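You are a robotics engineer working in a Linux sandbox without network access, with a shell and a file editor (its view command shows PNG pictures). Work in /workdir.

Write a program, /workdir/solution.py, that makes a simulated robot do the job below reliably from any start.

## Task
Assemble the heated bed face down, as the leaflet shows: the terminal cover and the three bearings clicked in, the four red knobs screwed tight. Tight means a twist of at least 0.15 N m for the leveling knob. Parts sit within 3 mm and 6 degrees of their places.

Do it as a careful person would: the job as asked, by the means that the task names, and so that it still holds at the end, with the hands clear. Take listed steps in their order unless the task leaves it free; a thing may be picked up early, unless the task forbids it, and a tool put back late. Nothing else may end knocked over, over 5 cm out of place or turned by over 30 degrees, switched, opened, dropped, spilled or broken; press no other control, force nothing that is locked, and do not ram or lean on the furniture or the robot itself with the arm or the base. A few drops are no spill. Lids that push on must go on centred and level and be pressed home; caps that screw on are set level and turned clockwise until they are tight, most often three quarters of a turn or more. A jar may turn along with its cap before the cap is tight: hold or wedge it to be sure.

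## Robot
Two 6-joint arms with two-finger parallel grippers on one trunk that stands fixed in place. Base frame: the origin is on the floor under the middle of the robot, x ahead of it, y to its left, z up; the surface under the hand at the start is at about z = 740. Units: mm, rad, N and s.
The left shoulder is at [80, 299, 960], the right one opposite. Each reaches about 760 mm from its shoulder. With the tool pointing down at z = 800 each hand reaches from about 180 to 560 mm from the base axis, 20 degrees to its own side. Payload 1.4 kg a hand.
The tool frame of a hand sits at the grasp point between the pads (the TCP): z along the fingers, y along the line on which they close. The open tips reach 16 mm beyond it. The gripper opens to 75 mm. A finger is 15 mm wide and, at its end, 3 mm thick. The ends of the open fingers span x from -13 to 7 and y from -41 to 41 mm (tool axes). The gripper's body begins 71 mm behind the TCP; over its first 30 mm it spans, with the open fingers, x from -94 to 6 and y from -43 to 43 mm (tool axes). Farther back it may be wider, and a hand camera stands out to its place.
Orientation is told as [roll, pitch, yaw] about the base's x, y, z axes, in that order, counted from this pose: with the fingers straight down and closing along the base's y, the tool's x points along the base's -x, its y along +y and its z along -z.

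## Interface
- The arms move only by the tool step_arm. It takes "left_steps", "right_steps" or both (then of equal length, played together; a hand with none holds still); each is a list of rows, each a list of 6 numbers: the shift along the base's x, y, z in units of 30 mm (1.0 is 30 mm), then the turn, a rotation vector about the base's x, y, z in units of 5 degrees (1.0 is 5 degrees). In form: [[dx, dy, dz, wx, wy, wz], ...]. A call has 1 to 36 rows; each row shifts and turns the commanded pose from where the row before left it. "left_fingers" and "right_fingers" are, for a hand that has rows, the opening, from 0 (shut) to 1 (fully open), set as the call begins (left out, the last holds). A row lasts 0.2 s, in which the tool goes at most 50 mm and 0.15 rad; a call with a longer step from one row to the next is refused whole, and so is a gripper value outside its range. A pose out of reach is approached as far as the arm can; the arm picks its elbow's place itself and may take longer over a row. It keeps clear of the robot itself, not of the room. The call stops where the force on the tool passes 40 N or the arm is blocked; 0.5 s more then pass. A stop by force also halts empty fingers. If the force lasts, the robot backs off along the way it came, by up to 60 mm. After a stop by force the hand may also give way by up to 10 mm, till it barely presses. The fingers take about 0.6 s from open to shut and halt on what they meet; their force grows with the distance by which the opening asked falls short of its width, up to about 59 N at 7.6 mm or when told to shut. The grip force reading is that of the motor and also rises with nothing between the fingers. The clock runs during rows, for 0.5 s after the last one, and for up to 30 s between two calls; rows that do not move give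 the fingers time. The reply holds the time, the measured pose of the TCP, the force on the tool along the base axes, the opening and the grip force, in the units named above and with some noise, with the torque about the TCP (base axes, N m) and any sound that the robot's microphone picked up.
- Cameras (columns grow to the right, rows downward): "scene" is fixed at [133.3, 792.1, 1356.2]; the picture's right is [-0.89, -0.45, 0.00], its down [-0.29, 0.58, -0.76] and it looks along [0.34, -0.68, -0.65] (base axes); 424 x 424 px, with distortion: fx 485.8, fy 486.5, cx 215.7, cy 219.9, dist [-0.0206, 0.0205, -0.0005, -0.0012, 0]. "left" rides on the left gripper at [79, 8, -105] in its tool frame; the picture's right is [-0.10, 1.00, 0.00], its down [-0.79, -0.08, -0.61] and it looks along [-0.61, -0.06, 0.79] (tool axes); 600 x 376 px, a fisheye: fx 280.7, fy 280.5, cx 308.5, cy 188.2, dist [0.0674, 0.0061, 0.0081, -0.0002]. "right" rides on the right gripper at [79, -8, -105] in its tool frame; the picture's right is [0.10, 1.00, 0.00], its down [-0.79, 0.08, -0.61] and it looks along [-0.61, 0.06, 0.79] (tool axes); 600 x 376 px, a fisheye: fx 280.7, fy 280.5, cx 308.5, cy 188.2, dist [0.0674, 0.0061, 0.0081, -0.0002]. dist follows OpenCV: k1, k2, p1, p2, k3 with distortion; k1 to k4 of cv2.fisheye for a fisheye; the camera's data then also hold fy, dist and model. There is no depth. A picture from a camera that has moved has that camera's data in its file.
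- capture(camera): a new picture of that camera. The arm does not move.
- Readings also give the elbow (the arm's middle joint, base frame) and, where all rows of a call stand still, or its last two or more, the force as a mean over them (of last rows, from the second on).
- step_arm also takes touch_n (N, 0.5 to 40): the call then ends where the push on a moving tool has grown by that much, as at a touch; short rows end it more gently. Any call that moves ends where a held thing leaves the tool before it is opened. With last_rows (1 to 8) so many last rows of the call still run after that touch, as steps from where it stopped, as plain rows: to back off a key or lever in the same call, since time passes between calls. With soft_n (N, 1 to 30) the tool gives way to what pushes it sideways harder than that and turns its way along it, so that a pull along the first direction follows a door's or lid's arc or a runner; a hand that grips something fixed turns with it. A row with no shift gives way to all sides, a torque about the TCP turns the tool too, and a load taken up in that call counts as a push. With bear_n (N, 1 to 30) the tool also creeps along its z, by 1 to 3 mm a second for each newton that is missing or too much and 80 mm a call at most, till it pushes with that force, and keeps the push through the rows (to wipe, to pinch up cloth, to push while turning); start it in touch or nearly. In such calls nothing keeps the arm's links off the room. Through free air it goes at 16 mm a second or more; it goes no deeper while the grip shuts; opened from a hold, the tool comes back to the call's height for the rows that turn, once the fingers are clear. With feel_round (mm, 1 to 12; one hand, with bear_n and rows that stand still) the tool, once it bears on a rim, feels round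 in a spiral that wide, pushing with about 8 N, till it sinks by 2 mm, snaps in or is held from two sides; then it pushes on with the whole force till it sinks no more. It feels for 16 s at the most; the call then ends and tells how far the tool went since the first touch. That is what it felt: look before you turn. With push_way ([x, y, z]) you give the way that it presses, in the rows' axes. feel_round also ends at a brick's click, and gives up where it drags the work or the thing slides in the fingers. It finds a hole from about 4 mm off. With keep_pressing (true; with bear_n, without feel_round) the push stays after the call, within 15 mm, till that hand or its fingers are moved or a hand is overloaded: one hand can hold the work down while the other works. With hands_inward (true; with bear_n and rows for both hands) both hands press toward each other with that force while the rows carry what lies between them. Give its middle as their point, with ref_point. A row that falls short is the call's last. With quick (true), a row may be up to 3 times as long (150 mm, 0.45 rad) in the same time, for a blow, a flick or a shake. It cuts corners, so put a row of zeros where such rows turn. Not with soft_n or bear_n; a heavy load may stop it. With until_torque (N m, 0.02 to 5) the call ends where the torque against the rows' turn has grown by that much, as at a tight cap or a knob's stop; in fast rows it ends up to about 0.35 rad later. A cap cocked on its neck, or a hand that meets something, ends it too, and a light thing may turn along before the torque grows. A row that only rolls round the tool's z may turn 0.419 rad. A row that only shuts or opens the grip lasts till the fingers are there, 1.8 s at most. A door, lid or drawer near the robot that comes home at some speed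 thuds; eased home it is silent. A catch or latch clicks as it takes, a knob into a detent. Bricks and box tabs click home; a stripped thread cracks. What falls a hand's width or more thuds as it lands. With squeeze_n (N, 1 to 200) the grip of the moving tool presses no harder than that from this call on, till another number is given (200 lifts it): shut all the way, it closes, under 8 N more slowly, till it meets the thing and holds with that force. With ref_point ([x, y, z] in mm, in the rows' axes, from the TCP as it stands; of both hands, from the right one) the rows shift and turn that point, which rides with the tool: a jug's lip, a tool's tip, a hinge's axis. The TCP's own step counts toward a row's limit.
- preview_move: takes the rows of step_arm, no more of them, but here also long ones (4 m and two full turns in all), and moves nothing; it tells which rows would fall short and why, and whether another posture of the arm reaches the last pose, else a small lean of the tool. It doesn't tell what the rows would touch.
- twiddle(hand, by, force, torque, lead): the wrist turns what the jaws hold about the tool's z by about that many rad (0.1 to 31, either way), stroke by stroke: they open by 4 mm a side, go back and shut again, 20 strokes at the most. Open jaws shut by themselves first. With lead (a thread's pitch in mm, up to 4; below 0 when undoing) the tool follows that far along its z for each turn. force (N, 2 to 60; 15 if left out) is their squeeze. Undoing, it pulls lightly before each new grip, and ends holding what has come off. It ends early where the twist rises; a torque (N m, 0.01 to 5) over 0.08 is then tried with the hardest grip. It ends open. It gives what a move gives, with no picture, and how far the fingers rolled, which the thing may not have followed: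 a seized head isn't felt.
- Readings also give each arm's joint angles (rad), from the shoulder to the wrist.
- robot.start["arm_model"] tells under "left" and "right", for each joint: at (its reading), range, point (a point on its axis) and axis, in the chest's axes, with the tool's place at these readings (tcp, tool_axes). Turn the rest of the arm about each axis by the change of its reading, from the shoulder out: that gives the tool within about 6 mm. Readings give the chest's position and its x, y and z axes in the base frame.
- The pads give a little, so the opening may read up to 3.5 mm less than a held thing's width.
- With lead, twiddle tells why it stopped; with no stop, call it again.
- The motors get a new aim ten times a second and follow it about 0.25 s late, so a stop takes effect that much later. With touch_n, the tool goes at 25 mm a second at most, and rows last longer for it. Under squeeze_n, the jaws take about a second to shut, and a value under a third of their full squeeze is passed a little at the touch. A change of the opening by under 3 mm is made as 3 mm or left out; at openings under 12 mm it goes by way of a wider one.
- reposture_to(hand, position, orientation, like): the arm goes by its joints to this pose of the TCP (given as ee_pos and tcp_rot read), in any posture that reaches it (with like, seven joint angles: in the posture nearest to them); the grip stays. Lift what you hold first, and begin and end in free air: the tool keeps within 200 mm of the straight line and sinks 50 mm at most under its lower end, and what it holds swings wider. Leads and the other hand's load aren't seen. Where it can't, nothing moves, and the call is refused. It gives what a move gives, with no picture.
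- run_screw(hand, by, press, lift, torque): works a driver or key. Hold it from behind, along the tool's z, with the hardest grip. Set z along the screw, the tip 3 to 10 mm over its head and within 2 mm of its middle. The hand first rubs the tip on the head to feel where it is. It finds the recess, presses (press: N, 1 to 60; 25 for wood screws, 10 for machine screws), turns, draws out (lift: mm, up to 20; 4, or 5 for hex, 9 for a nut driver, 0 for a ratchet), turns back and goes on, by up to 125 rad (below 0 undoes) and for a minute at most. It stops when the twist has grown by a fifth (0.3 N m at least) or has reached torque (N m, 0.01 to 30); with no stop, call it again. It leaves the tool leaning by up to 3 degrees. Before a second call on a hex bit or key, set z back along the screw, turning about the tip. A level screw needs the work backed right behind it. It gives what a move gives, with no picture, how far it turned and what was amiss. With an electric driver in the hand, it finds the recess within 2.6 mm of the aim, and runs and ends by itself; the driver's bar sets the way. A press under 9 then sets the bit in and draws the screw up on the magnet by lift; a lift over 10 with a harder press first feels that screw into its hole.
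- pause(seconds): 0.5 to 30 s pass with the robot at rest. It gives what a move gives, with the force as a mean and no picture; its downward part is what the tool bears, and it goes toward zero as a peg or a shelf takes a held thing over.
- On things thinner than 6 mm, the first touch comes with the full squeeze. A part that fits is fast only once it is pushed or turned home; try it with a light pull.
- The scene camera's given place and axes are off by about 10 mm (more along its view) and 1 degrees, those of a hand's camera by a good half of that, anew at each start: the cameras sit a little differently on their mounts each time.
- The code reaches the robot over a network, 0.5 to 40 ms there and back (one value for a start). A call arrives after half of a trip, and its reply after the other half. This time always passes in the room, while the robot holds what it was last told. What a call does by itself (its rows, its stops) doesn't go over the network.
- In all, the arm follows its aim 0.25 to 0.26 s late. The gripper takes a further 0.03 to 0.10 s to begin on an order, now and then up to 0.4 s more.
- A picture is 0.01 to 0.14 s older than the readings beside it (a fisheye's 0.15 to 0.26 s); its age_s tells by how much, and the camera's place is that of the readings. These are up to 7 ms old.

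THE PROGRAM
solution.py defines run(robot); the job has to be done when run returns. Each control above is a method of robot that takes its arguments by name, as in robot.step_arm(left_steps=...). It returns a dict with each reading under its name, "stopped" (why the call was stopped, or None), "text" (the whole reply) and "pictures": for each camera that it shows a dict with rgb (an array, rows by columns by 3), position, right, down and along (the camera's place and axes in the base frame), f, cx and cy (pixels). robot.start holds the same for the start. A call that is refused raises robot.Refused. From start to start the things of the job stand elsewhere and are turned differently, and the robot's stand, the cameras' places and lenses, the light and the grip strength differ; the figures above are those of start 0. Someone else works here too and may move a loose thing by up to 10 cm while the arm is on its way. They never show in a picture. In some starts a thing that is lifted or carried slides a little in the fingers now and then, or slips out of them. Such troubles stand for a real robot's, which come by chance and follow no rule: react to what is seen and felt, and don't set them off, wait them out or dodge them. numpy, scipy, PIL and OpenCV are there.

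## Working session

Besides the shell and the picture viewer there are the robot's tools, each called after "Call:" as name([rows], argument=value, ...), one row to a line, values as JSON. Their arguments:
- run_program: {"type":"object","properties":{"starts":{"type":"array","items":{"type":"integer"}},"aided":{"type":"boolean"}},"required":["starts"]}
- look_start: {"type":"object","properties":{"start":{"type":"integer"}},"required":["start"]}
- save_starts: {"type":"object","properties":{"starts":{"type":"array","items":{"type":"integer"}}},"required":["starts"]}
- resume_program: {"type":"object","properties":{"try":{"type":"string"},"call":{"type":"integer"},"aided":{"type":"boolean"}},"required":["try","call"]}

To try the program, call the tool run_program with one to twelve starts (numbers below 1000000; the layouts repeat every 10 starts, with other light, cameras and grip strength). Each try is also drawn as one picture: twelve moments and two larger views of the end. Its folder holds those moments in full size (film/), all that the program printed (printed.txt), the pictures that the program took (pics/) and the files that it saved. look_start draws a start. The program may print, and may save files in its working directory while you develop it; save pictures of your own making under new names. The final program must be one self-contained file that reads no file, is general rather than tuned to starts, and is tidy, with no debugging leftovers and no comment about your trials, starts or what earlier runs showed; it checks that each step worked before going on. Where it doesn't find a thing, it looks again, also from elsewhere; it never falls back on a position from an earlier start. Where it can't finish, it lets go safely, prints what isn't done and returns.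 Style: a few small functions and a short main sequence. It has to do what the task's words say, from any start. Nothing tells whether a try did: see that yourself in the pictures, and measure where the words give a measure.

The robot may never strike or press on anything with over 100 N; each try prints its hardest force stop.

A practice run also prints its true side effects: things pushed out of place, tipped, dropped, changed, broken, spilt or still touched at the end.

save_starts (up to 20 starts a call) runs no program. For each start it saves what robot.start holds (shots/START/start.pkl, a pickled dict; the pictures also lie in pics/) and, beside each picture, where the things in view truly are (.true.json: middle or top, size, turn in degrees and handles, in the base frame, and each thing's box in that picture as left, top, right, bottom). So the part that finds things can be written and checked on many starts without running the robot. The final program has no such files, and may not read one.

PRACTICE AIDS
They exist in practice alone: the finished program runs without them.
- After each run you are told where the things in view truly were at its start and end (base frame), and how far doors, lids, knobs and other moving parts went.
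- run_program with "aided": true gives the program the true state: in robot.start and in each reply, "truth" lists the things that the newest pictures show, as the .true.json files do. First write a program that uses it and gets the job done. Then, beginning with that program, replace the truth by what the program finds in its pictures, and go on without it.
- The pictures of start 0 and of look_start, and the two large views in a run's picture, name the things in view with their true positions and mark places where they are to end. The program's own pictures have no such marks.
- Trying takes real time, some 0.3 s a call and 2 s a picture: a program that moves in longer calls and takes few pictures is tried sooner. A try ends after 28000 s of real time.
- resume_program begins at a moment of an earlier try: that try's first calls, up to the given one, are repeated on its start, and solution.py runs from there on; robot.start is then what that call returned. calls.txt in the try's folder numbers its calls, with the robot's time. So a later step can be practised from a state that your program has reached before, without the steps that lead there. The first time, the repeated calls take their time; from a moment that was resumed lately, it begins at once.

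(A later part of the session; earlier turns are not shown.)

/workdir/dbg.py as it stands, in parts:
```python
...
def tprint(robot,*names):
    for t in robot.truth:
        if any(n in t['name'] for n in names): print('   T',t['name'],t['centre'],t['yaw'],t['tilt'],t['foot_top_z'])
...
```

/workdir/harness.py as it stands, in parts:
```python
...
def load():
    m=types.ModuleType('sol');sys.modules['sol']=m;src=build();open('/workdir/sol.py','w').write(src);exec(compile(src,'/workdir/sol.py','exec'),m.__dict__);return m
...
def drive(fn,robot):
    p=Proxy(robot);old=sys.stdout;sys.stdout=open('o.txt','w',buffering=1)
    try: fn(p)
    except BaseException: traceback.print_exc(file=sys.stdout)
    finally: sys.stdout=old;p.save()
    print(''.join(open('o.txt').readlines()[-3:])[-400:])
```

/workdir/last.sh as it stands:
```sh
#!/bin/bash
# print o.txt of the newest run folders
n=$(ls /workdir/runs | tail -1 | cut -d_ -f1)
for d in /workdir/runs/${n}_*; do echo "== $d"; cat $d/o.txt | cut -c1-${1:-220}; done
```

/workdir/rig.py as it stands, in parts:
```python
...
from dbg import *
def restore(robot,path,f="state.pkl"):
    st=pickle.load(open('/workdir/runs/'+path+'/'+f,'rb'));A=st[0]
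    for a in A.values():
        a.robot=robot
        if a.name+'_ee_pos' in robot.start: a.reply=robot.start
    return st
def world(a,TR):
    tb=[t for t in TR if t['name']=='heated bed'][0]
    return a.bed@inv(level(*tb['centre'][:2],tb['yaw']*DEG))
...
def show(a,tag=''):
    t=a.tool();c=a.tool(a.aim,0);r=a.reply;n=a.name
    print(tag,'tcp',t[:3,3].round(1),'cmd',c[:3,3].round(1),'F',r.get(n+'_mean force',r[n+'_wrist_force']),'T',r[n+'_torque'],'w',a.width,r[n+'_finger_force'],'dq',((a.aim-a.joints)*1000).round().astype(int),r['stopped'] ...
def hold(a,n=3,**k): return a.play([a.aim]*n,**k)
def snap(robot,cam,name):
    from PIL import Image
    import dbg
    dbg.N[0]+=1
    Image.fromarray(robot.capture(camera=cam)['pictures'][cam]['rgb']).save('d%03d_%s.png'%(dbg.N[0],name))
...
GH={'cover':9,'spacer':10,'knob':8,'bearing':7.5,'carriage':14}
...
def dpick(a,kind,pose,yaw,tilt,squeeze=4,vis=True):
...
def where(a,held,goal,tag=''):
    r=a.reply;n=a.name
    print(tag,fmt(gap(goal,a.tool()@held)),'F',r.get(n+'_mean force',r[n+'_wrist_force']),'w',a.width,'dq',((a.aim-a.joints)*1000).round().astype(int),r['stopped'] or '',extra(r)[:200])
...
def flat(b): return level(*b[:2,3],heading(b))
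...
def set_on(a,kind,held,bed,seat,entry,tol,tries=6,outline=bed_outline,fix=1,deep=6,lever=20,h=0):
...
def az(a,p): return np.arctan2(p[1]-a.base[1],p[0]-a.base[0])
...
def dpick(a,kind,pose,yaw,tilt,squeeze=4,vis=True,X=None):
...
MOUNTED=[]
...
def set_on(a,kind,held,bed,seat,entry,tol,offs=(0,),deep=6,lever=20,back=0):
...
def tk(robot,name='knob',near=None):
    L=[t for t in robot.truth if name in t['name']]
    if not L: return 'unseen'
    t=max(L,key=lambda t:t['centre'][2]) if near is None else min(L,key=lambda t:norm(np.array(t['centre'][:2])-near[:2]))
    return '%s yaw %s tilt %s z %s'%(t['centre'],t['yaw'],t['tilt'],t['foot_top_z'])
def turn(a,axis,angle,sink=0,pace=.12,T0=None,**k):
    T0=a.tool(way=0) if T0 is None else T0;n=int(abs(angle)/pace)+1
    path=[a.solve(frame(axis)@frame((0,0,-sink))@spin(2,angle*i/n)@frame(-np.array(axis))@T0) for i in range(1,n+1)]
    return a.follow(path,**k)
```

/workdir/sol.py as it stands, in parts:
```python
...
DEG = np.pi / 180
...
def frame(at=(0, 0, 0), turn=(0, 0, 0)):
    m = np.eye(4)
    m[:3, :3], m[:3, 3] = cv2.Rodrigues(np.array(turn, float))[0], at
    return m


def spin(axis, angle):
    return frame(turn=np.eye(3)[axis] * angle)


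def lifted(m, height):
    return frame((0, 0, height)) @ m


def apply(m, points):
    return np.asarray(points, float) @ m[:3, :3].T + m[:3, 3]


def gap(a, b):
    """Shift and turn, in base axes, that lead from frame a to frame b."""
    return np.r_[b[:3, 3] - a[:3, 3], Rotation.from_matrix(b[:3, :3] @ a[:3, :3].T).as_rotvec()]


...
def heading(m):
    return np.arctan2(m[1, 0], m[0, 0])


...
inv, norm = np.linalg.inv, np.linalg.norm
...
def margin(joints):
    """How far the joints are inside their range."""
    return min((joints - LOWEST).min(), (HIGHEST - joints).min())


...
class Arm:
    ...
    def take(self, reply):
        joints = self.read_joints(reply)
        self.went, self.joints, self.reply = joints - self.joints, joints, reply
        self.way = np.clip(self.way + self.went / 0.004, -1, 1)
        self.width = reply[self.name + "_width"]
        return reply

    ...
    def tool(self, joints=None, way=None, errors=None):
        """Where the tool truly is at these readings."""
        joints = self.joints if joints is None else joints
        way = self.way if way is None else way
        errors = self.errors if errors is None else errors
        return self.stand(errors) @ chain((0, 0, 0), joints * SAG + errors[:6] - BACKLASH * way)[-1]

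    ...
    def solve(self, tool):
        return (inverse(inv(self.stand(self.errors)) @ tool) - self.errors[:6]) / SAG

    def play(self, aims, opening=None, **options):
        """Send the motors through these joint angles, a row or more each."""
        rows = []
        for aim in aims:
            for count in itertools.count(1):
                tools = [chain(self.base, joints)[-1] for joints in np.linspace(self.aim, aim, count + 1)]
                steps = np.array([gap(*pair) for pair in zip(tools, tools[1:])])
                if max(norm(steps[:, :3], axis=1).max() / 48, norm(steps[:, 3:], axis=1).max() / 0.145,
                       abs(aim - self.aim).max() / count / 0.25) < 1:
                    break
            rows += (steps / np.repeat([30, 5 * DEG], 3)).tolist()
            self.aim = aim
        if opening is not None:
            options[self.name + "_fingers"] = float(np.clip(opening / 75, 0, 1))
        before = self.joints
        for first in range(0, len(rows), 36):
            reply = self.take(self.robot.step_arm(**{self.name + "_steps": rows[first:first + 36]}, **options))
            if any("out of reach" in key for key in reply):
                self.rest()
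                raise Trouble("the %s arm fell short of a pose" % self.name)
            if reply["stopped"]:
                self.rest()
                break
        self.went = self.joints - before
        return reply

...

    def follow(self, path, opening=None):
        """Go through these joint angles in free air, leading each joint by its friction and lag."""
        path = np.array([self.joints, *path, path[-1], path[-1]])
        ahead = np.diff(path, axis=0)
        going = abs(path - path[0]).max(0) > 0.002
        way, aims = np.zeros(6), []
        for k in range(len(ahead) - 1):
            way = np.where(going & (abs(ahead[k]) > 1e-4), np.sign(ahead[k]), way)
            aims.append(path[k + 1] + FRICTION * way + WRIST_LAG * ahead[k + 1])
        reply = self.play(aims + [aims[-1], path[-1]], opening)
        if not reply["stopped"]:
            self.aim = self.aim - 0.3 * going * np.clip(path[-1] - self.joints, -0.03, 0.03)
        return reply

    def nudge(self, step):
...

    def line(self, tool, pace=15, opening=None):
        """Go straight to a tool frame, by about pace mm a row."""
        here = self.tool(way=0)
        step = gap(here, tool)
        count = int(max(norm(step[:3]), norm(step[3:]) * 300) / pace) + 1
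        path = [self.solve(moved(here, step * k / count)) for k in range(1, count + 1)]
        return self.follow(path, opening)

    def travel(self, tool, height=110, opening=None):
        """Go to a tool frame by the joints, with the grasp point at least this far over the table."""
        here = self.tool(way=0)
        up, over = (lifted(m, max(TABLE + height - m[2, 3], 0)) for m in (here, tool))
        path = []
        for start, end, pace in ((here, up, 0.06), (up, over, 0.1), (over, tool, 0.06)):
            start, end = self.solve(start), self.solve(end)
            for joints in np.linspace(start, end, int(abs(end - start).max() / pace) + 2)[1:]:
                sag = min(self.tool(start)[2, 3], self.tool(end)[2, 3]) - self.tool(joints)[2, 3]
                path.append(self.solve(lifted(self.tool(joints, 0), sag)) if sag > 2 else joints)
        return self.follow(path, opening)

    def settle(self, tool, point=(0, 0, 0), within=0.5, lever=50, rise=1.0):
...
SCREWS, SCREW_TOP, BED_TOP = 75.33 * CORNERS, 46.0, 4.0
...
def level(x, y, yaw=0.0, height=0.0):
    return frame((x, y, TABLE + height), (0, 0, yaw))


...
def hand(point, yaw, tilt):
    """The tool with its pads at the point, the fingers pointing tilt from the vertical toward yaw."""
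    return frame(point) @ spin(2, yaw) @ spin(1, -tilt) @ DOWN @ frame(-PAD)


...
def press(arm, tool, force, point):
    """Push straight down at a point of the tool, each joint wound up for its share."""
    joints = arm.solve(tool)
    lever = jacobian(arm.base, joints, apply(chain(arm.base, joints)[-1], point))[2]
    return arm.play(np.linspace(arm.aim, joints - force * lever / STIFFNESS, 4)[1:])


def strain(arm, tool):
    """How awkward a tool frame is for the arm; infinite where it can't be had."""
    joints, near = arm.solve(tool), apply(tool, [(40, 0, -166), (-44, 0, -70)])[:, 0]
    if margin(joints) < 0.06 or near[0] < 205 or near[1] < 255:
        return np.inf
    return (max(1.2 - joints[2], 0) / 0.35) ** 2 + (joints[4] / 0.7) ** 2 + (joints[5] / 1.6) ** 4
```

```bash
cd /workdir && ./last.sh 200
```

```text
== /workdir/runs/040_start0
[-0.337  0.67   1.641  0.848 -0.046 -0.009]
t0 [  0.7   0.3  18.4  -0.    0.4 -19.8] F [3.5, -0.8, -0.5] w 34.7 dq [-2 -1  5 -6  4  1]  
[396.0, 175.0, 789.0] yaw 23.0 tilt 0 z [783.0, 796.0] | [471.0, 100.0, 763.0] yaw -90.0 tilt 0 z [740.0, 786.0] [0.02, 0.06, 0.02]
t1 [  1.    0.   17.1  -0.    0.3 -39.8] F [0.8, 0.8, -0.5] w 34.7 dq [-2 -4  6 -4  3  0]  
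[396.0, 175.0, 788.0] yaw 3.0 tilt 0 z [781.0, 794.0] | [471.0, 100.0, 763.0] yaw -90.0 tilt 0 z [740.0, 786.0] [-0.01, 0.01, 0.01]
t2 [  0.9  -0.3  16.4  -0.1   0.4 -59.8] F [3.6, -1.3, -1.7] w 34.7 dq [-2 -6  7 -5  4  0]  
[396.0, 174.0, 787.0] yaw -17.0 tilt 0 z [781.0, 794.0] | [471.0, 100.0, 763.0] yaw -90.0 tilt 0 z [740.0, 786.0] [0.0, 0.04, 0.02]
t3 [  0.6   0.4  18.8  -0.1   0.2 -80. ] F [2.7, -0.9, -1.4] w 34.7 dq [-3  0  5 -8  4  3]  
[396.0, 175.0, 790.0] yaw -37.0 tilt 0 z [783.0, 796.0] | [471.0, 100.0, 763.0] yaw -90.0 tilt 0 z [740.0, 786.0] [0.02, 0.04, 0.0]
t4 [ -0.1   1.4  18.2   0.1  -0.1 -99.8] F [-1.4, 1.6, -1.1] w 34.7 dq [-3  3 -2 -2  3  2]  
[395.0, 175.0, 789.0] yaw -57.0 tilt 0 z [783.0, 796.0] | [471.0, 100.0, 763.0] yaw -90.0 tilt 0 z [740.0, 786.0] [-0.03, -0.04, 0.02]
up [  0.7   1.4  25.2  -0.    0.  -99.9] F [1.5, -0.4, -0.5] w 34.7 dq [-1 -1  6 -6  1  2]  
[396.0, 175.0, 796.0] yaw -57.0 tilt 0 z [790.0, 803.0] | [471.0, 100.0, 763.0] yaw -90.0 tilt 0 z [740.0, 786.0]
```

```bash
cd /workdir && cat > solution.py <<'E'
import sys
sys.path.insert(0,'/workdir')
import harness,pickle,time
S=harness.load()
from sol import *
from dbg import *
from rig import *
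def main(robot):
    A,V,TR,bed,held,seat=restore(robot,'039_start0')
    a=A['left'];goal=bed@seat;ax=(a.tool()@held)[:3,3];T0=a.tool(way=0)
    def rep(t): where(a,held,goal,t);snap(robot,a.name,'t');print('    ',tk(robot),'|',tk(robot,'heated'),a.reply['left_torque'])
    turn(a,ax,40*DEG,sink=4,T0=T0);rep('in');T=frame(ax)@spin(2,40*DEG)@frame(-ax)@T0
    for d in (8,12,16,20,25,30):
        a.line(lifted(T,-d),3);rep('down%d'%d)
        if a.tool()[2,3]>T[2,3]-d+7: break
    pickle.dump((A,V,TR,bed,held,seat),open('state.pkl','wb'));print('calls',len(robot.log)-1)
    T=frame((0,0,a.tool()[2,3]-T[2,3]))@T
    for k in range(4):
        turn(a,ax,-35*DEG,sink=7,T0=frame(ax)@spin(2,-35*k*DEG)@frame(-ax)@T);rep('t%d'%k)
    a.line(lifted(a.tool(),6),3);rep('up')
    print('\n\n\n')
def run(robot): harness.drive(main,robot)
E
```

```text
(no output)
```

Call:
resume_program(try="039_start0", call=400, aided=true)

```text
start 0: the program ran to its end; ended at 556 s after 22 calls; force stops 0; side effects: bed knob0 is still touched; picture: runs/041_start0/film.png
truly, at the start (base frame, mm): heated bed middle [470.0, 100.0, 763.0], turned -90.0 degrees; silicone spacer middle [638.0, 140.0, 749.0], turned -167.0 degrees; silicone spacer middle [310.0, 474.0, 749.0], turned 56.0 degrees; silicone spacer middle [471.0, 228.0, 749.0], turned -121.0 degrees; silicone spacer middle [309.0, 434.0, 749.0], turned 115.0 degrees; bed carriage middle [441.0, -232.0, 752.0], turned -83.0 degrees; terminal cover middle [523.0, 428.0, 747.0], turned 69.0 degrees; linear bearing middle [402.0, 329.0, 747.0], turned -77.0 degrees; linear bearing middle [315.0, 232.0, 747.0], turned -21.0 degrees; linear bearing middle [602.0, 303.0, 747.0], turned -72.0 degrees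; leveling knob middle [331.0, 20.0, 746.0], turned 42.0 degrees; leveling knob middle [534.0, -90.0, 746.0], turned 155.0 degrees; leveling knob middle [459.0, -67.0, 746.0], turned 168.0 degrees; leveling knob middle [296.0, -202.0, 746.0], turned -168.0 degrees; bearing rest middle [505.0, 310.0, 748.0], turned -90.0 degrees
truly, at the end (base frame, mm): heated bed middle [470.0, 99.0, 763.0], turned -90.0 degrees; silicone spacer middle [396.0, 24.0, 753.0], turned 178.0 degrees; silicone spacer middle [545.0, 176.0, 753.0], turned 9.0 degrees; silicone spacer middle [546.0, 26.0, 753.0], turned -140.0 degrees; silicone spacer middle [395.0, 174.0, 753.0], turned 68.0 degrees; bed carriage middle [471.0, 99.0, 774.0], turned -89.0 degrees; terminal cover middle [545.0, 100.0, 751.0], turned 90.0 degrees; linear bearing middle [402.0, 329.0, 747.0], turned -77.0 degrees; linear bearing middle [315.0, 232.0, 747.0], turned -21.0 degrees; linear bearing middle [602.0, 303.0, 747.0], turned -72.0 degrees; leveling knob middle [395.0, 174.0, 775.0], turned -57.0 degrees; leveling knob middle [534.0, -90.0, 746.0], turned 155.0 degrees; leveling knob middle [459.0, -67.0, 746.0], turned 168.0 degrees; leveling knob middle [296.0, -202.0, 746.0], turned -168.0 degrees; bearing rest middle [505.0, 310.0, 748.0], turned -90.0 degrees; leaflet middle [786.0, 100.0, 873.0], turned -93.0 degrees
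```

```bash
cd /workdir && ./last.sh 200
```

```text
== /workdir/runs/041_start0
in [ 1.   0.1 18.5  0.7 -0.2 39.2] F [1.9, -0.5, -0.1] w 34.7 dq [ 3  0  5 -5 -9  6]  
     [396.0, 174.0, 789.0] yaw 82.0 tilt 1 z [783.0, 796.0] | [471.0, 100.0, 763.0] yaw -90.0 tilt 0 z [740.0, 786.0] [0.01, 0.04, -0.05]
down8 [ 0.4  0.4 15.3  0.4 -0.1 39.8] F [-2.9, 1.4, -0.1] w 34.7 dq [ 1  4  0 -2 -5  1]  
     [396.0, 174.0, 786.0] yaw 82.0 tilt 0 z [780.0, 793.0] | [471.0, 100.0, 763.0] yaw -90.0 tilt 0 z [740.0, 786.0] [0.03, -0.08, -0.03]
down12 [ 0.8  0.  10.7  0.2 -0.3 39.8] F [-3.8, 0.7, -0.3] w 34.7 dq [ 1  5 -3  3 -4  1]  
     [396.0, 174.0, 781.0] yaw 82.0 tilt 0 z [775.0, 788.0] | [471.0, 100.0, 763.0] yaw -90.0 tilt 0 z [740.0, 786.0] [0.06, -0.02, -0.01]
down16 [-0.5 -0.7  4.4  0.2  0.4 39.7] F [0.2, 0.2, 0.5] w 34.7 dq [ 1 -2  0  0  0  3]  
     [395.0, 174.0, 776.0] yaw 82.0 tilt 0 z [769.0, 782.0] | [470.0, 99.0, 763.0] yaw -89.0 tilt 0 z [740.0, 786.0] [-0.15, -0.2, 0.02]
down20 [-0.2 -1.1  4.3  0.2  0.3 39.7] F [-1.8, 1.4, 2.0] w 34.7 dq [ 3  4  3 -7 -1  1]  
     [395.0, 174.0, 776.0] yaw 82.0 tilt 0 z [769.0, 782.0] | [470.0, 99.0, 763.0] yaw -89.0 tilt 0 z [740.0, 786.0] [-0.04, -0.14, -0.04]
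down25 [-0.2 -0.6  4.1  0.2  0.3 39.8] F [-2.9, 0.9, 5.9] w 34.7 dq [  1  11   6 -18   0   1]  
     [395.0, 174.0, 776.0] yaw 83.0 tilt 0 z [769.0, 782.0] | [470.0, 99.0, 763.0] yaw -89.0 tilt 0 z [740.0, 786.0] [0.01, -0.13, 0.03]
calls 12
t0 [ 0.2 -0.3  4.   0.1  0.7  5.6] F [0.5, -0.4, 4.4] w 34.6 dq [ -2   5  12 -24   4  -5]  
     [395.0, 174.0, 776.0] yaw 48.0 tilt 0 z [769.0, 782.0] | [470.0, 99.0, 763.0] yaw -89.0 tilt 0 z [740.0, 786.0] [0.19, -0.12, 0.02]
t1 [  0.   -0.5   3.8   0.2   0.8 -29.4] F [-1.6, 0.2, 5.3] w 34.6 dq [  0   3  16 -28   2  -6]  
     [395.0, 174.0, 775.0] yaw 13.0 tilt 0 z [769.0, 782.0] | [470.0, 99.0, 763.0] yaw -89.0 tilt 0 z [740.0, 786.0] [0.18, -0.15, 0.03]
t2 [ -0.2   0.1   3.7   0.4   0.5 -64.5] F [1.0, -1.2, 7.0] w 34.6 dq [  1   6  11 -22  -2  -7]  
     [395.0, 174.0, 775.0] yaw -22.0 tilt 0 z [769.0, 782.0] | [470.0, 99.0, 763.0] yaw -89.0 tilt 0 z [740.0, 786.0] [-0.04, 0.12, 0.05]
t3 [ -0.4   1.    3.3   0.3   0.7 -99.6] F [-2.0, -0.3, 8.5] w 34.6 dq [  1   7  10 -24  -3  -5]  
     [395.0, 174.0, 775.0] yaw -57.0 tilt 0 z [769.0, 782.0] | [470.0, 99.0, 763.0] yaw -90.0 tilt 0 z [740.0, 786.0] [-0.01, -0.05, 0.05]
up [ -0.6   1.    4.    0.3   0.7 -99.6] F [-3.5, 1.4, 0.5] w 34.6 dq [ 1 -8 -5 13  0  0]  
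     [395.0, 174.0, 775.0] yaw -57.0 tilt 0 z [769.0, 782.0] | [470.0, 99.0, 763.0] yaw -90.0 tilt 0 z [740.0, 786.0] [0.01, -0.14, 0.04]
```

```bash
cd /workdir && cat > solution.py <<'E'
import sys
sys.path.insert(0,'/workdir')
import harness,pickle,time
S=harness.load()
from sol import *
from dbg import *
from rig import *
def main(robot):
    A,V,TR,bed,held,seat=restore(robot,'041_start0')
    a=A['left'];goal=bed@seat
    def rep(t): where(a,held,goal,t);snap(robot,a.name,'t');print('    ',a.reply['t'],tk(robot),'|',tk(robot,'heated'),a.reply['left_torque'])
    for k in range(6):
        t=time.time();r=a.take(robot.twiddle(hand=a.name,by=9.4,lead=0.7,torque=0.2));a.aim=a.joints;rep('tw %.0fs'%(time.time()-t))
        if r['stopped'] and k>1: break
    print('\n\n\n')
def run(robot): harness.drive(main,robot)
E
```

```text
(no output)
```

Call:
resume_program(try="041_start0", call=412, aided=true)

```text
start 0: the program ran to its end; ended at 691 s after 6 calls; force stops 0; side effects: bed carriage is still touched; bed knob0 is still touched; picture: runs/042_start0/film.png
truly, at the start (base frame, mm): heated bed middle [470.0, 100.0, 763.0], turned -90.0 degrees; silicone spacer middle [638.0, 140.0, 749.0], turned -167.0 degrees; silicone spacer middle [310.0, 474.0, 749.0], turned 56.0 degrees; silicone spacer middle [471.0, 228.0, 749.0], turned -121.0 degrees; silicone spacer middle [309.0, 434.0, 749.0], turned 115.0 degrees; bed carriage middle [441.0, -232.0, 752.0], turned -83.0 degrees; terminal cover middle [523.0, 428.0, 747.0], turned 69.0 degrees; linear bearing middle [402.0, 329.0, 747.0], turned -77.0 degrees; linear bearing middle [315.0, 232.0, 747.0], turned -21.0 degrees; linear bearing middle [602.0, 303.0, 747.0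], turned -72.0 degrees; leveling knob middle [331.0, 20.0, 746.0], turned 42.0 degrees; leveling knob middle [534.0, -90.0, 746.0], turned 155.0 degrees; leveling knob middle [459.0, -67.0, 746.0], turned 168.0 degrees; leveling knob middle [296.0, -202.0, 746.0], turned -168.0 degrees; bearing rest middle [505.0, 310.0, 748.0], turned -90.0 degrees
truly, at the end (base frame, mm): heated bed middle [474.0, 95.0, 763.0], turned -89.0 degrees; silicone spacer middle [400.0, 18.0, 753.0], turned -167.0 degrees; silicone spacer middle [548.0, 172.0, 753.0], turned 9.0 degrees; silicone spacer middle [550.0, 22.0, 753.0], turned -140.0 degrees; silicone spacer middle [397.0, 169.0, 753.0], turned 69.0 degrees; bed carriage middle [473.0, 96.0, 774.0], turned -89.0 degrees; terminal cover middle [549.0, 96.0, 751.0], turned 91.0 degrees; linear bearing middle [402.0, 329.0, 747.0], turned -77.0 degrees; linear bearing middle [315.0, 232.0, 747.0], turned -21.0 degrees; linear bearing middle [602.0, 303.0, 747.0], turned -72.0 degrees; leveling knob middle [397.0, 168.0, 775.0], turned -42.0 degrees; leveling knob middle [534.0, -90.0, 746.0], turned 155.0 degrees; leveling knob middle [459.0, -67.0, 746.0], turned 168.0 degrees; leveling knob middle [296.0, -202.0, 746.0], turned -168.0 degrees; bearing rest middle [505.0, 310.0, 748.0], turned -90.0 degrees; leaflet middle [786.0, 100.0, 873.0], turned -93.0 degrees
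```

```bash
cd /workdir && ./last.sh 400
```

```text
== /workdir/runs/042_start0
tw 105s [   0.6   -2.    -1.9    1.8    0.7 -123. ] F [0.66, 0.53, 1.92] w 75.0 dq [0 0 0 0 0 0]  fingers rolled: 2.478 | strokes: 4
     605.5 [395.0, 172.0, 775.0] yaw -55.0 tilt 0 z [769.0, 782.0] | [471.0, 98.0, 763.0] yaw -89.0 tilt 0 z [740.0, 786.0] [0.04, 0.0, 0.06]
tw 68s [   2.6   -0.8   -2.2    2.6    2.1 -123.5] F [2.0, -1.2, 1.2] w 35.2 dq [0 0 0 0 0 0] the arm has no room for the strokes fingers rolled: 0.052 | strokes: 3 | stopped: the arm has no room for the strokes
     636.4 [396.0, 171.0, 775.0] yaw -55.0 tilt 0 z [769.0, 782.0] | [472.0, 97.0, 763.0] yaw -89.0 tilt 0 z [740.0, 786.0] [-0.04, 0.06, 0.07]
tw 129s [   5.4   -1.3   -3.9    3.8    3.  -124. ] F [3.2, -2.2, 3.8] w 34.6 dq [0 0 0 0 0 0] the arm has no room for the strokes fingers rolled: 0.052 | strokes: 3 | stopped: the arm has no room for the strokes
     691.4 [397.0, 168.0, 775.0] yaw -42.0 tilt 0 z [769.0, 782.0] | [474.0, 95.0, 763.0] yaw -89.0 tilt 0 z [740.0, 786.0] [0.02, 0.05, 0.06]
```

```bash
cd /workdir && cat > solution.py <<'E'
import sys
sys.path.insert(0,'/workdir')
import harness,pickle,time
S=harness.load()
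from sol import *
from dbg import *
from rig import *
def main(robot):
    A,V,TR,bed,held,seat=restore(robot,'041_start0')
    a=A['left'];goal=bed@seat;total=0
    def rep(t):
        g=gap(goal,a.tool()@held);print(t,'t %.0f'%a.reply['t'],g[:3].round(1),'dq',((a.aim-a.joints)*1000).round().astype(int),a.reply['left_torque'],a.reply['left_wrist_force'],a.width,a.reply['stopped'] or '',a.reply.get('heard',''))
    ax=(a.tool()@held)[:3,3];T0=a.tool(way=0)
    at=lambda ang,dz=0:frame(ax+(0,0,dz))@spin(2,ang*DEG)@frame(-ax)@T0
    def go(f,t,dz,pace=7.5): return a.follow([a.solve(at(x,dz)) for x in np.linspace(f,t,int(abs(t-f)/pace)+2)[1:]])
    go(0,-120,-5);total=120;rep('first');now=-120;dz=0
    for k in range(14):
        t0=time.time()
        dz=(a.tool()@held)[2,3]-ax[2]+(.5 if k==0 else 0)
        a.play([a.solve(at(now,dz))]*3,opening=47);go(now,60,dz);rep(' back');hold(a,4,opening=32);rep(' shut')
        for now in (0,-60,-120):
            go(now+60,now,dz-.5);total+=60;rep('  %d'%total)
            if abs(a.aim-a.joints)[5]>.025: break
        snap(robot,a.name,'t');print('    ',tk(robot),'|',tk(robot,'heated'),'%.0fs'%(time.time()-t0))
        b=[t for t in robot.truth if 'heated' in t['name']]
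        if abs(a.aim-a.joints)[5]>.025 or (b and abs(b[0]['yaw']+90)>5): break
        pickle.dump((A,V,TR,bed,held,seat,ax,T0),open('state%d.pkl'%k,'wb'));print('calls',len(robot.log)-1)
    print('\n\n\n')
def run(robot): harness.drive(main,robot)
E
```

```text
(no output)
```

Call:
resume_program(try="041_start0", call=412, aided=true)

```text
start 0: the program ran to its end; ended at 659 s after 43 calls; force stops 0; side effects: none; picture: runs/043_start0/film.png
truly, at the start (base frame, mm): heated bed middle [470.0, 100.0, 763.0], turned -90.0 degrees; silicone spacer middle [638.0, 140.0, 749.0], turned -167.0 degrees; silicone spacer middle [310.0, 474.0, 749.0], turned 56.0 degrees; silicone spacer middle [471.0, 228.0, 749.0], turned -121.0 degrees; silicone spacer middle [309.0, 434.0, 749.0], turned 115.0 degrees; bed carriage middle [441.0, -232.0, 752.0], turned -83.0 degrees; terminal cover middle [523.0, 428.0, 747.0], turned 69.0 degrees; linear bearing middle [402.0, 329.0, 747.0], turned -77.0 degrees; linear bearing middle [315.0, 232.0, 747.0], turned -21.0 degrees; linear bearing middle [602.0, 303.0, 747.0], turned -72.0 degrees; leveling knob middle [331.0, 20.0, 746.0], turned 42.0 degrees; leveling knob middle [534.0, -90.0, 746.0], turned 155.0 degrees; leveling knob middle [459.0, -67.0, 746.0], turned 168.0 degrees; leveling knob middle [296.0, -202.0, 746.0], turned -168.0 degrees; bearing rest middle [505.0, 310.0, 748.0], turned -90.0 degrees
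truly, at the end (base frame, mm): heated bed middle [438.0, 102.0, 763.0], turned -83.0 degrees; silicone spacer middle [372.0, 20.0, 753.0], turned -176.0 degrees; silicone spacer middle [504.0, 186.0, 753.0], turned 15.0 degrees; silicone spacer middle [521.0, 37.0, 753.0], turned -134.0 degrees; silicone spacer middle [355.0, 168.0, 753.0], turned 75.0 degrees; bed carriage middle [439.0, 102.0, 774.0], turned -83.0 degrees; terminal cover middle [513.0, 111.0, 751.0], turned 96.0 degrees; linear bearing middle [402.0, 329.0, 747.0], turned -77.0 degrees; linear bearing middle [315.0, 232.0, 747.0], turned -21.0 degrees; linear bearing middle [602.0, 303.0, 747.0], turned -72.0 degrees; leveling knob middle [355.0, 168.0, 775.0], turned 8.0 degrees; leveling knob middle [534.0, -90.0, 746.0], turned 155.0 degrees; leveling knob middle [459.0, -67.0, 746.0], turned 168.0 degrees; leveling knob middle [296.0, -202.0, 746.0], turned -168.0 degrees; bearing rest middle [505.0, 310.0, 748.0], turned -90.0 degrees; leaflet middle [786.0, 100.0, 873.0], turned -93.0 degrees
```

```bash
cd /workdir && ./last.sh 150
```

```text
== /workdir/runs/043_start0
first t 548 [-0.7 -0.4  3.9] dq [  2  -1  17 -28  -3 -14] [-0.04, -0.26, 0.05] [-0.9, -0.3, 4.1] 34.6  
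 back t 556 [-0.7 -3.2  0.5] dq [ 6 -8  0  9 -2  2] [-0.02, 0.03, -0.04] [0.0, 0.2, 0.1] 46.5  
 shut t 557 [-1.1 -3.4  0.2] dq [ 7 -9  0  7 -2  2] [-0.07, 0.03, -0.07] [-1.5, 0.8, 0.6] 35.0  
  180 t 560 [-4.  -1.4  0.7] dq [ 1 -6 -3 -1 11 -5] [-0.15, -0.07, 0.07] [-4.6, 1.2, -1.9] 35.0  
  240 t 563 [-0.2  4.3  0.6] dq [ -7 -11   6  -7  -1   1] [0.03, -0.06, 0.09] [-0.1, -0.1, -1.7] 34.8  
  300 t 566 [2.4 5.3 0.1] dq [ -9 -16  13  -8  -7   3] [0.01, 0.09, 0.06] [3.0, 0.2, -2.9] 34.8  
     [398.0, 176.0, 775.0] yaw 147.0 tilt 0 z [769.0, 782.0] | [472.0, 101.0, 763.0] yaw -91.0 tilt 0 z [740.0, 786.0] 31s
calls 8
 back t 574 [-1.  -5.3  1.2] dq [ 14   0   7  -8 -10  -5] [0.02, -0.03, -0.02] [-2.3, 0.9, -0.5] 46.9  
 shut t 576 [ 0.1 -5.5  1.3] dq [ 14  -1   8  -5 -10  -4] [-0.04, 0.0, 0.0] [-1.2, -0.8, 0.8] 34.8  
  360 t 579 [-6.2 -0.6  1. ] dq [  4   1   1 -18   1  -5] [-0.13, -0.06, 0.04] [-1.8, 1.5, 0.3] 34.7  
  420 t 582 [-4.8  7.3  1.2] dq [ -7  -1   3 -24  -6   3] [0.04, -0.04, 0.01] [-1.0, 1.6, 0.3] 34.6  
  480 t 585 [3.  9.3 0.3] dq [-15 -16  30 -39 -10   4] [-0.03, -0.09, 0.1] [2.6, 1.0, 0.0] 34.6  
     [398.0, 176.0, 775.0] yaw 2.0 tilt 0 z [768.0, 781.0] | [472.0, 101.0, 763.0] yaw -90.0 tilt 0 z [740.0, 786.0] 36s
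calls 15
 back t 593 [26.6  4.3  7.6] dq [  7   1  34  19 -69  -4] [-0.05, -0.01, -0.19] [2.3, 4.0, 1.4] 46.4  
 shut t 594 [23.4  1.8  7.7] dq [ 11   1  34   9 -57  -8] [0.0, -0.04, -0.12] [2.5, 3.1, 1.6] 32.2  
  540 t 597 [ 2.  -5.1 -0.7] dq [ 19   4  -5  13 -26 -18] [0.05, -0.01, 0.0] [-2.9, 1.3, 0.4] 32.5  
  600 t 600 [ 15.5 -15.1   1.2] dq [ 13  10  -6  69   2 -11] [0.01, 0.05, 0.06] [2.0, -1.1, -1.0] 32.4  
  660 t 604 [ 13.3 -25.2   4.5] dq [16 17 -9 79 32 -5] [-0.06, -0.03, 0.1] [-0.3, -3.4, 1.2] 32.2  
     [384.0, 173.0, 775.0] yaw 27.0 tilt 0 z [768.0, 781.0] | [461.0, 100.0, 763.0] yaw -88.0 tilt 0 z [740.0, 786.0] 47s
calls 22
 back t 612 [ 4.4 10.6  2.5] dq [-15   3  -9  19 -16  19] [0.02, 0.0, -0.13] [1.7, 2.1, 1.9] 47.3  
 shut t 613 [3.6 7.4 3.1] dq [-12   3  -9  19  -2  19] [0.02, 0.03, -0.1] [1.2, 1.0, 1.0] 32.2  
  720 t 616 [-5.   0.6 -0.2] dq [ 0 -8 -2 -5  2 -2] [0.03, -0.01, 0.03] [0.2, -0.2, -0.1] 32.2  
  780 t 619 [ 1.8 -3.8  1.6] dq [ 4 -6  4  6  0 -9] [-0.04, -0.06, 0.05] [-0.7, -0.4, -1.4] 32.2  
  840 t 622 [  6.7 -10.1   4.4] dq [ 7  7 -8 41  7 -5] [-0.11, -0.05, 0.08] [0.5, -0.9, -0.3] 32.2  
     [365.0, 169.0, 775.0] yaw 39.0 tilt 0 z [768.0, 781.0] | [444.0, 99.0, 763.0] yaw -87.0 tilt 0 z [740.0, 786.0] 36s
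calls 29
 back t 630 [-3.9 10.1  2.4] dq [-16   7 -18   9  -8  22] [-0.05, -0.06, -0.11] [1.0, 2.5, -0.1] 47.3  
 shut t 632 [-4.   8.1  2.9] dq [-14   7 -17   9   1  16] [-0.03, -0.03, -0.06] [-0.2, 2.1, -0.4] 32.2  
  900 t 635 [-3.6 -0.2  3.4] dq [ -1  -4   3 -11   9  -1] [0.02, -0.02, 0.04] [-1.6, 0.7, -0.3] 32.2  
  960 t 638 [-2.3 -2.3  2.2] dq [  4 -12  14 -17   3  -6] [-0.01, 0.05, -0.01] [4.1, -1.9, -0.8] 32.2  
  1020 t 641 [ 2.4 -4.8  4.6] dq [ 6 -2  5  5 -2 -8] [-0.07, -0.09, 0.06] [0.0, -0.7, -0.8] 32.2  
     [359.0, 168.0, 775.0] yaw 21.0 tilt 0 z [768.0, 781.0] | [441.0, 100.0, 763.0] yaw -85.0 tilt 0 z [740.0, 786.0] 30s
calls 36
 back t 648 [-1.5  6.1  3. ] dq [-10   3  -9   7  -5  16] [-0.06, -0.04, -0.14] [2.0, 2.1, 0.2] 47.3  
 shut t 650 [-2.   3.9  3.1] dq [ -5   3 -10   8   1   6] [0.06, -0.01, -0.05] [1.5, 1.0, -0.2] 32.2  
  1080 t 653 [-1.9 -0.4  4.4] dq [ 1 -2  3 -8  1 -2] [0.01, 0.07, 0.0] [-1.0, 0.4, 0.1] 32.2  
  1140 t 656 [-2.  -1.8  1.7] dq [  2 -11  10 -11   3  -6] [0.03, 0.03, 0.02] [4.7, -1.2, -1.2] 32.2  
  1200 t 659 [-1.1 -1.8  6. ] dq [  4  -2   9 -14  -3  -5] [0.0, -0.01, 0.03] [0.6, 0.6, -0.4] 32.2  
     [355.0, 168.0, 775.0] yaw 8.0 tilt 0 z [768.0, 781.0] | [438.0, 102.0, 763.0] yaw -83.0 tilt 0 z [740.0, 786.0] 17s
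```

```bash
cd /workdir
python - <<'E'
s=open('p1_base.py').read()
s=s.replace('''        """Go through these joint angles in free air, leading each joint by its friction and lag."""''','''        """Go through these joint angles, leading each joint by its friction and lag."""''')
s=s.replace('def follow(self, path, opening=None):','def follow(self, path, opening=None, **options):')
s=s.replace('''        reply = self.play(aims + [aims[-1], path[-1]], opening)
        if not reply["stopped"]:
            self.aim = self.aim - 0.3 * going * np.clip(path[-1] - self.joints, -0.03, 0.03)
        return reply
''','''        return self.play(aims + [aims[-1], path[-1]], opening, **options)

    def learn(self):
        """After a move through free air, allow for the droop that it has left."""
        self.aim = self.aim - 0.3 * (abs(self.went) > 0.002) * np.clip(self.aim - self.joints, -0.03, 0.03)
''')
s=s.replace('''    def line(self, tool, pace=15, opening=None):''','''    def line(self, tool, pace=15, opening=None, free=True):''')
s=s.replace('''for k in range(1, count + 1)]
        return self.follow(path, opening)''','''for k in range(1, count + 1)]
        self.follow(path, opening)
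        if free:
            self.learn()''')
s=s.replace('''else joints)
        return self.follow(path, opening)''','''else joints)
        self.follow(path, opening)
        self.learn()''')
open('p1_base.py','w').write(s)
E
cat > solution.py <<'E'
import sys
sys.path.insert(0,'/workdir')
import harness,pickle,time
S=harness.load()
from sol import *
from dbg import *
from rig import *
def main(robot):
    A,V,TR,bed=restore(robot,'036_start0');X=world(A['left'],TR);bed=flat(bed)
    MOUNTED.extend([('cover',frame((0,75,4))),('carriage',frame((0,0,22)))]+[('spacer',frame((*s,4))) for s in SCREWS])
    a=A['left'];o=A['right'];GH['knob']=9
    pose=X@level(331,20,42*DEG);sc=np.array([-75.33,75.33]);y=az(a,apply(bed,(*sc,0)))
    held=dpick(a,'knob',pose,y,12*DEG,10,X=X)
    seat=frame((*sc,24.5));seat=seat@spin(2,heading(inv(bed)@a.tool()@held))
    bed,ok=set_on(a,'knob',held,bed,seat,21.5,.4,(0,.7,-.7,1.4,-1.4),deep=5);assert ok
    goal=bed@seat
    a.line(lifted(goal,1)@inv(held),4,free=False);where(a,held,goal,'down')
    spot=apply(bed,(73,0,4));T=hand(spot+(0,0,5),az(o,spot),30*DEG);print(strain(o,T),o.solve(T))
    o.travel(lifted(T,25),opening=0);o.line(lifted(T,3),6);press(o,lifted(T,-1),12,(0,0,14));show(o,'hold');print(T[:3,3])
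    snap(robot,'scene','on');tprint(robot,'knob','heated')
    pickle.dump((A,V,TR,bed,held,seat),open('state.pkl','wb'));print('calls',len(robot.log)-1)
    def rep(t):
        g=gap(goal,a.tool()@held);print(t,'t %.0f'%a.reply['t'],g[:3].round(1),'dq',((a.aim-a.joints)*1000).round().astype(int),a.reply['left_torque'],a.reply['left_wrist_force'],a.width,a.reply['stopped'] or '',a.reply.get('heard',''))
    at=lambda ang,dz=0:lifted(goal,dz)@spin(2,ang*DEG)@inv(held)
    print([(x,round(margin(a.solve(at(x,4))),2)) for x in range(-120,121,20)])
    def go(f,t,dz,pace=7,**k): return a.follow([a.solve(at(x,dz)) for x in np.linspace(f,t,int(abs(t-f)/pace)+2)[1:]],**k)
    go(0,-90,1);total=90;rep('first')
    for k in range(3):
        t0=time.time();dz=4.5-total/360*.7
        a.play([a.solve(at(-90,dz))]*2,opening=47);rep(' open');go(-90,90,dz);rep(' back');hold(a,3,opening=32);rep(' shut')
        go(90,-90,dz,until_torque=.2);total+=180;rep('  %d'%total)
        snap(robot,a.name,'t');print('    ',tk(robot),'|',tk(robot,'heated'),'%.0fs'%(time.time()-t0))
        if a.reply['stopped']: break
    print('\n\n\n')
def run(robot): harness.drive(main,robot)
E
```

```text
(no output)
```

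Call:
resume_program(try="036_start0", call=377, aided=true)

```text
start 0: the program ran to its end; ended at 612 s after 54 calls; force stops 0; side effects: bed plate is still touched; bed knob0 is still touched; picture: runs/044_start0/film.png
truly, at the start (base frame, mm): heated bed middle [470.0, 100.0, 763.0], turned -90.0 degrees; silicone spacer middle [638.0, 140.0, 749.0], turned -167.0 degrees; silicone spacer middle [310.0, 474.0, 749.0], turned 56.0 degrees; silicone spacer middle [471.0, 228.0, 749.0], turned -121.0 degrees; silicone spacer middle [309.0, 434.0, 749.0], turned 115.0 degrees; bed carriage middle [441.0, -232.0, 752.0], turned -83.0 degrees; terminal cover middle [523.0, 428.0, 747.0], turned 69.0 degrees; linear bearing middle [402.0, 329.0, 747.0], turned -77.0 degrees; linear bearing middle [315.0, 232.0, 747.0], turned -21.0 degrees; linear bearing middle [602.0, 303.0, 747.0], turned -72.0 degrees; leveling knob middle [331.0, 20.0, 746.0], turned 42.0 degrees; leveling knob middle [534.0, -90.0, 746.0], turned 155.0 degrees; leveling knob middle [459.0, -67.0, 746.0], turned 168.0 degrees; leveling knob middle [296.0, -202.0, 746.0], turned -168.0 degrees; bearing rest middle [505.0, 310.0, 748.0], turned -90.0 degrees
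truly, at the end (base frame, mm): heated bed middle [472.0, 100.0, 763.0], turned -90.0 degrees; silicone spacer middle [397.0, 25.0, 753.0], turned 177.0 degrees; silicone spacer middle [547.0, 176.0, 753.0], turned 8.0 degrees; silicone spacer middle [547.0, 26.0, 753.0], turned -140.0 degrees; silicone spacer middle [397.0, 176.0, 753.0], turned 68.0 degrees; bed carriage middle [472.0, 100.0, 774.0], turned -90.0 degrees; terminal cover middle [547.0, 100.0, 751.0], turned 90.0 degrees; linear bearing middle [402.0, 329.0, 747.0], turned -77.0 degrees; linear bearing middle [315.0, 232.0, 747.0], turned -21.0 degrees; linear bearing middle [602.0, 303.0, 747.0], turned -72.0 degrees; leveling knob middle [547.0, 175.0, 774.0], turned 136.0 degrees; leveling knob middle [534.0, -90.0, 746.0], turned 155.0 degrees; leveling knob middle [459.0, -67.0, 746.0], turned 168.0 degrees; bearing rest middle [505.0, 310.0, 748.0], turned -90.0 degrees; leaflet middle [786.0, 100.0, 873.0], turned -93.0 degrees
```

```bash
cd /workdir && ./last.sh 170
```

```text
== /workdir/runs/044_start0
knob hover [ 0.9  1.7 -0.1  0.   0.  15.3] 1.0
shut tcp [341.   28.1 757. ] cmd [340.5  28.3 756.9] F [-0.85, 0.53, 0.03] T [-0.04, -0.02, 0.02] w 34.7 55.0 dq [-1  0  1  1  1  1] None 
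held [-0.2 -0.1 -0.2  0.   0.  -0.2] 0.98
free z [ 0.2 -0.1 -0.2  0.  -0.   0. ] 0.98
pad in part [ 0.2 -0.6  8.5]
   look bed [-0.3 -1.3 -0.  -0.  -0.   0. ] 0.99 hand [ 0.1 -0.  -0.1] 0.99
   look bed [ 0.3  1.5  0.  -0.  -0.   0. ] 0.99 hand [ 0.   0.  -0.1] 0.98
  settle 0.42 miss [-0.39 -1.63] h 3.3 turn [-0.   0.  -0.2]
   look bed [ 0.4 -0.   0.  -0.  -0.   0.1] 0.97 hand [ 0.   0.  -0.1] 0.98
  settle 0.41 miss [-0.64  0.01] h 3.3 turn [ 0.5  0.  -0.2]
   look bed [-0.5  0.  -0.  -0.  -0.  -0. ] 0.97 hand [ 0.   0.  -0.1] 0.98
  settle 0.46 miss [0.18 0.05] h 3.3 turn [ 0.7 -0.1 -0.3]
 DAB off 0.0: 8.4 [-0.1  0.  -8.4  0.9  0.7 -0.4] F [-3.7, 0.7, 1.3] w 34.7 dq [ 0 25  2  9  2  0]  
down [ 0.7 -0.2  4.4  0.1 -0.1  0. ] F [-0.3, -0.3, 1.1] w 34.7 dq [ 0  3  8 -9 -2 -1]  
0.004078083430025832 [ 0.672  0.931  1.415  0.316 -0.045 -0.088]
hold tcp [476.6  27.3 757.5] cmd [433.1  -3.8 701.3] F [2.2, 1.2, 14.7] T [0.06, 0.0, 0.02] w 0.0 45.0 dq [ 6 83 46 69 -2 -1] None 
[478.074  31.637 756.542]
   T heated bed [471.0, 100.0, 763.0] -90.0 0 [740.0, 786.0]
   T leveling knob [546.0, 175.0, 776.0] 42.0 0 [769.0, 782.0]
   T leveling knob [534.0, -90.0, 746.0] 155.0 0 [740.0, 753.0]
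   T leveling knob [459.0, -67.0, 746.0] 168.0 0 [740.0, 753.0]
calls 38
[(-120, np.float64(-0.09)), (-100, np.float64(0.23)), (-80, np.float64(0.33)), (-60, np.float64(0.37)), (-40, np.float64(0.41)), (-20, np.float64(0.43)), (0, np.float64(0
first t 560 [0.  0.9 4.1] dq [  0  -2  16 -17   0  -6] [-0.01, -0.24, 0.06] [-4.7, -0.1, -0.4] 34.7  
 open t 561 [0.1 1.2 4.2] dq [-1 -5 10 -7  0 -6] [0.05, 0.01, 0.02] [-1.1, -0.3, -0.7] 46.7  
 back t 568 [ 0.4 -2.7  5.6] dq [  4  -8  21 -15  -1  -1] [-0.02, 0.0, -0.04] [-2.0, 0.4, 0.0] 46.7  
 shut t 569 [-0.9 -2.6  5.8] dq [  5  -7  19 -19  -1  -1] [0.0, -0.07, -0.09] [-0.3, -0.8, 0.5] 35.2  
  270 t 577 [0.3 3.6 5.6] dq [ -2  -9  22 -19 -11  -8] [0.03, -0.04, 0.07] [-10.1, 1.0, -0.3] 35.1  
     [546.0, 175.0, 775.0] yaw 133.0 tilt 0 z [769.0, 782.0] | [471.0, 100.0, 763.0] yaw -90.0 tilt 0 z [740.0, 786.0] 45s
 open t 579 [0.4 3.4 5.7] dq [ -1  -6  19 -17 -11  -8] [0.12, 0.04, 0.03] [0.9, 0.8, 1.7] 47.1  
 back t 585 [ 2.9 -3.   7.4] dq [  4 -11  35 -19  -3   3] [-0.03, -0.03, -0.04] [-6.2, 2.2, 0.1] 47.1  
 shut t 587 [-0.3 -2.3  7.8] dq [  5  -9  33 -30  -4   3] [0.03, 0.05, -0.03] [-2.1, 0.1, -0.4] 35.0  
  450 t 595 [1.  3.6 7.1] dq [ -3   1  11 -11  -9  -6] [0.05, 0.02, 0.05] [-2.8, 0.1, 0.9] 35.0  
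     [546.0, 175.0, 775.0] yaw -46.0 tilt 0 z [768.0, 781.0] | [471.0, 100.0, 763.0] yaw -90.0 tilt 0 z [740.0, 786.0] 42s
 open t 596 [0.7 2.7 7. ] dq [ -3   1  11 -12  -4  -5] [0.11, 0.02, 0.02] [-3.3, 0.0, 0.5] 47.1  
 back t 603 [-0.6 -4.   6.3] dq [  7  -2  15 -15  -1  -1] [-0.01, 0.03, -0.04] [1.9, -0.1, 0.4] 47.1  
 shut t 604 [-0.7 -3.7  6.2] dq [  6  -3  16 -16   0  -1] [0.0, -0.04, -0.04] [-1.3, 0.1, -0.5] 35.1  
  630 t 612 [0.8 5.3 6.1] dq [ -2   1   7  -8 -19 -13] [0.07, -0.09, 0.08] [-11.7, 3.2, 0.2] 35.0  
     [547.0, 175.0, 774.0] yaw 136.0 tilt 0 z [768.0, 781.0] | [472.0, 100.0, 763.0] yaw -90.0 tilt 0 z [740.0, 786.0] 43s
```

```bash
cd /workdir; for r in 032_start0 032_start3 032_start7 032_start11 034_start0 036_start0 037_start0 044_start0; do echo $r $(stat -c %y runs/$r/solution.py | cut -c12-19) $(ls -tr --time-style=+%T -l runs/$r/pics | awk 'NR==2{print $6} END{print $6}') $(stat -c %y runs/$r/log.pkl | cut -c12-19) $(tail -1 runs/$r/calls.txt); done; ps aux --sort=-%cpu | head -5 | cut -c1-200
```

```text
032_start0 03:21:37 00:00:00 00:00:00 03:24:17 153 301.6 s step_arm
032_start3 03:21:39 00:00:00 00:00:00 03:24:24 156 316.4 s step_arm
032_start7 03:21:39 00:00:00 00:00:00 03:24:43 173 350.1 s step_arm
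032_start11 03:21:39 00:00:00 00:00:00 03:24:40 173 352.0 s step_arm
034_start0 03:30:10 00:00:00 00:00:00 03:33:25 281 394.5 s step_arm
036_start0 03:52:26 00:00:00 00:00:00 03:54:19 377 504.9 s step_arm
037_start0 03:55:00 00:00:00 00:00:00 04:00:25 534 692.3 s step_arm
044_start0 04:20:46 00:00:00 00:00:00 04:24:10 431 612.5 s capture
USER       PID %CPU %MEM    VSZ   RSS TTY      STAT START   TIME COMMAND
root         1  0.3  0.3  65368 13324 ?        S<Ll 00:37   0:47 /process_api --firecracker-init --addr 0.0.0.0:2024 --max-ws-buffer-size 32768 --block-local-connections --log-vsock-port 5002 --contro
root       983  0.2  0.0      0     0 ?        I    00:49   0:31 [kdamond.0]
root      5001  0.0  0.0      0     0 ?        I    03:48   0:00 [kworker/1:1-cgroup_pidlist_destroy]
```

```bash
cd /workdir && tail -3 runs/044_start0/calls.txt; python - <<'E'
s=open('p1_base.py').read()
s=s.replace('''abs(aim - self.aim).max() / count / 0.25) < 1:''','''abs(aim - self.aim).max() / count / 0.25) < (3 if options.get("quick") else 1):''')
open('p1_base.py','w').write(s)
E
cat > solution.py <<'E'
import sys
sys.path.insert(0,'/workdir')
import harness,pickle,time
S=harness.load()
from sol import *
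from dbg import *
from rig import *
def main(robot):
    A,V,TR,bed,held,seat=restore(robot,'044_start0')
    a=A['left'];o=A['right'];goal=bed@seat;total=630
    def rep(t):
        g=gap(goal,a.tool()@held);print(t,'t %.0f %.0f'%(a.reply['t'],time.time()-t0),g[:3].round(1),'yaw %.0f'%(g[5]/DEG),'dq',((a.aim-a.joints)*1000).round().astype(int),a.reply['left_torque'],a.width,a.reply['stopped'] or '',a.reply.get('heard',''))
    at=lambda ang,dz=0:lifted(goal,dz)@spin(2,ang*DEG)@inv(held)
    a.aim=a.solve(at(-90,4.5-450/360*.7));a.take(robot.start)
    def go(f,t,dz,pace=7,wait=0,**k): return a.follow([a.joints]*0+[a.solve(at(x,dz)) for x in [f]*wait+list(np.linspace(f,t,int(abs(t-f)/pace)+2)[1:])],**k)
    for k in range(14):
        t0=time.time();dz=3.5-total/360*.7
        a.play([a.aim]*1,opening=47);go(-90,90,dz,pace=15,quick=True);rep(' back');hold(a,2,opening=32);rep(' shut')
        pickle.dump((A,V,TR,bed,held,seat),open('state%d.pkl'%k,'wb'));print('calls',len(robot.log)-1)
        go(90,-90,dz,pace=7.5,until_torque=.2);total+=180;rep('  %d'%total)
        if k%3==2 or a.reply['stopped']: snap(robot,a.name,'t');print('    ',tk(robot),'|',tk(robot,'heated'))
        if a.reply['stopped']: break
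    print('\n\n\n')
def run(robot): harness.drive(main,robot)
E
```

```text
429 604.3 s step_arm
430 612.5 s step_arm
431 612.5 s capture
```

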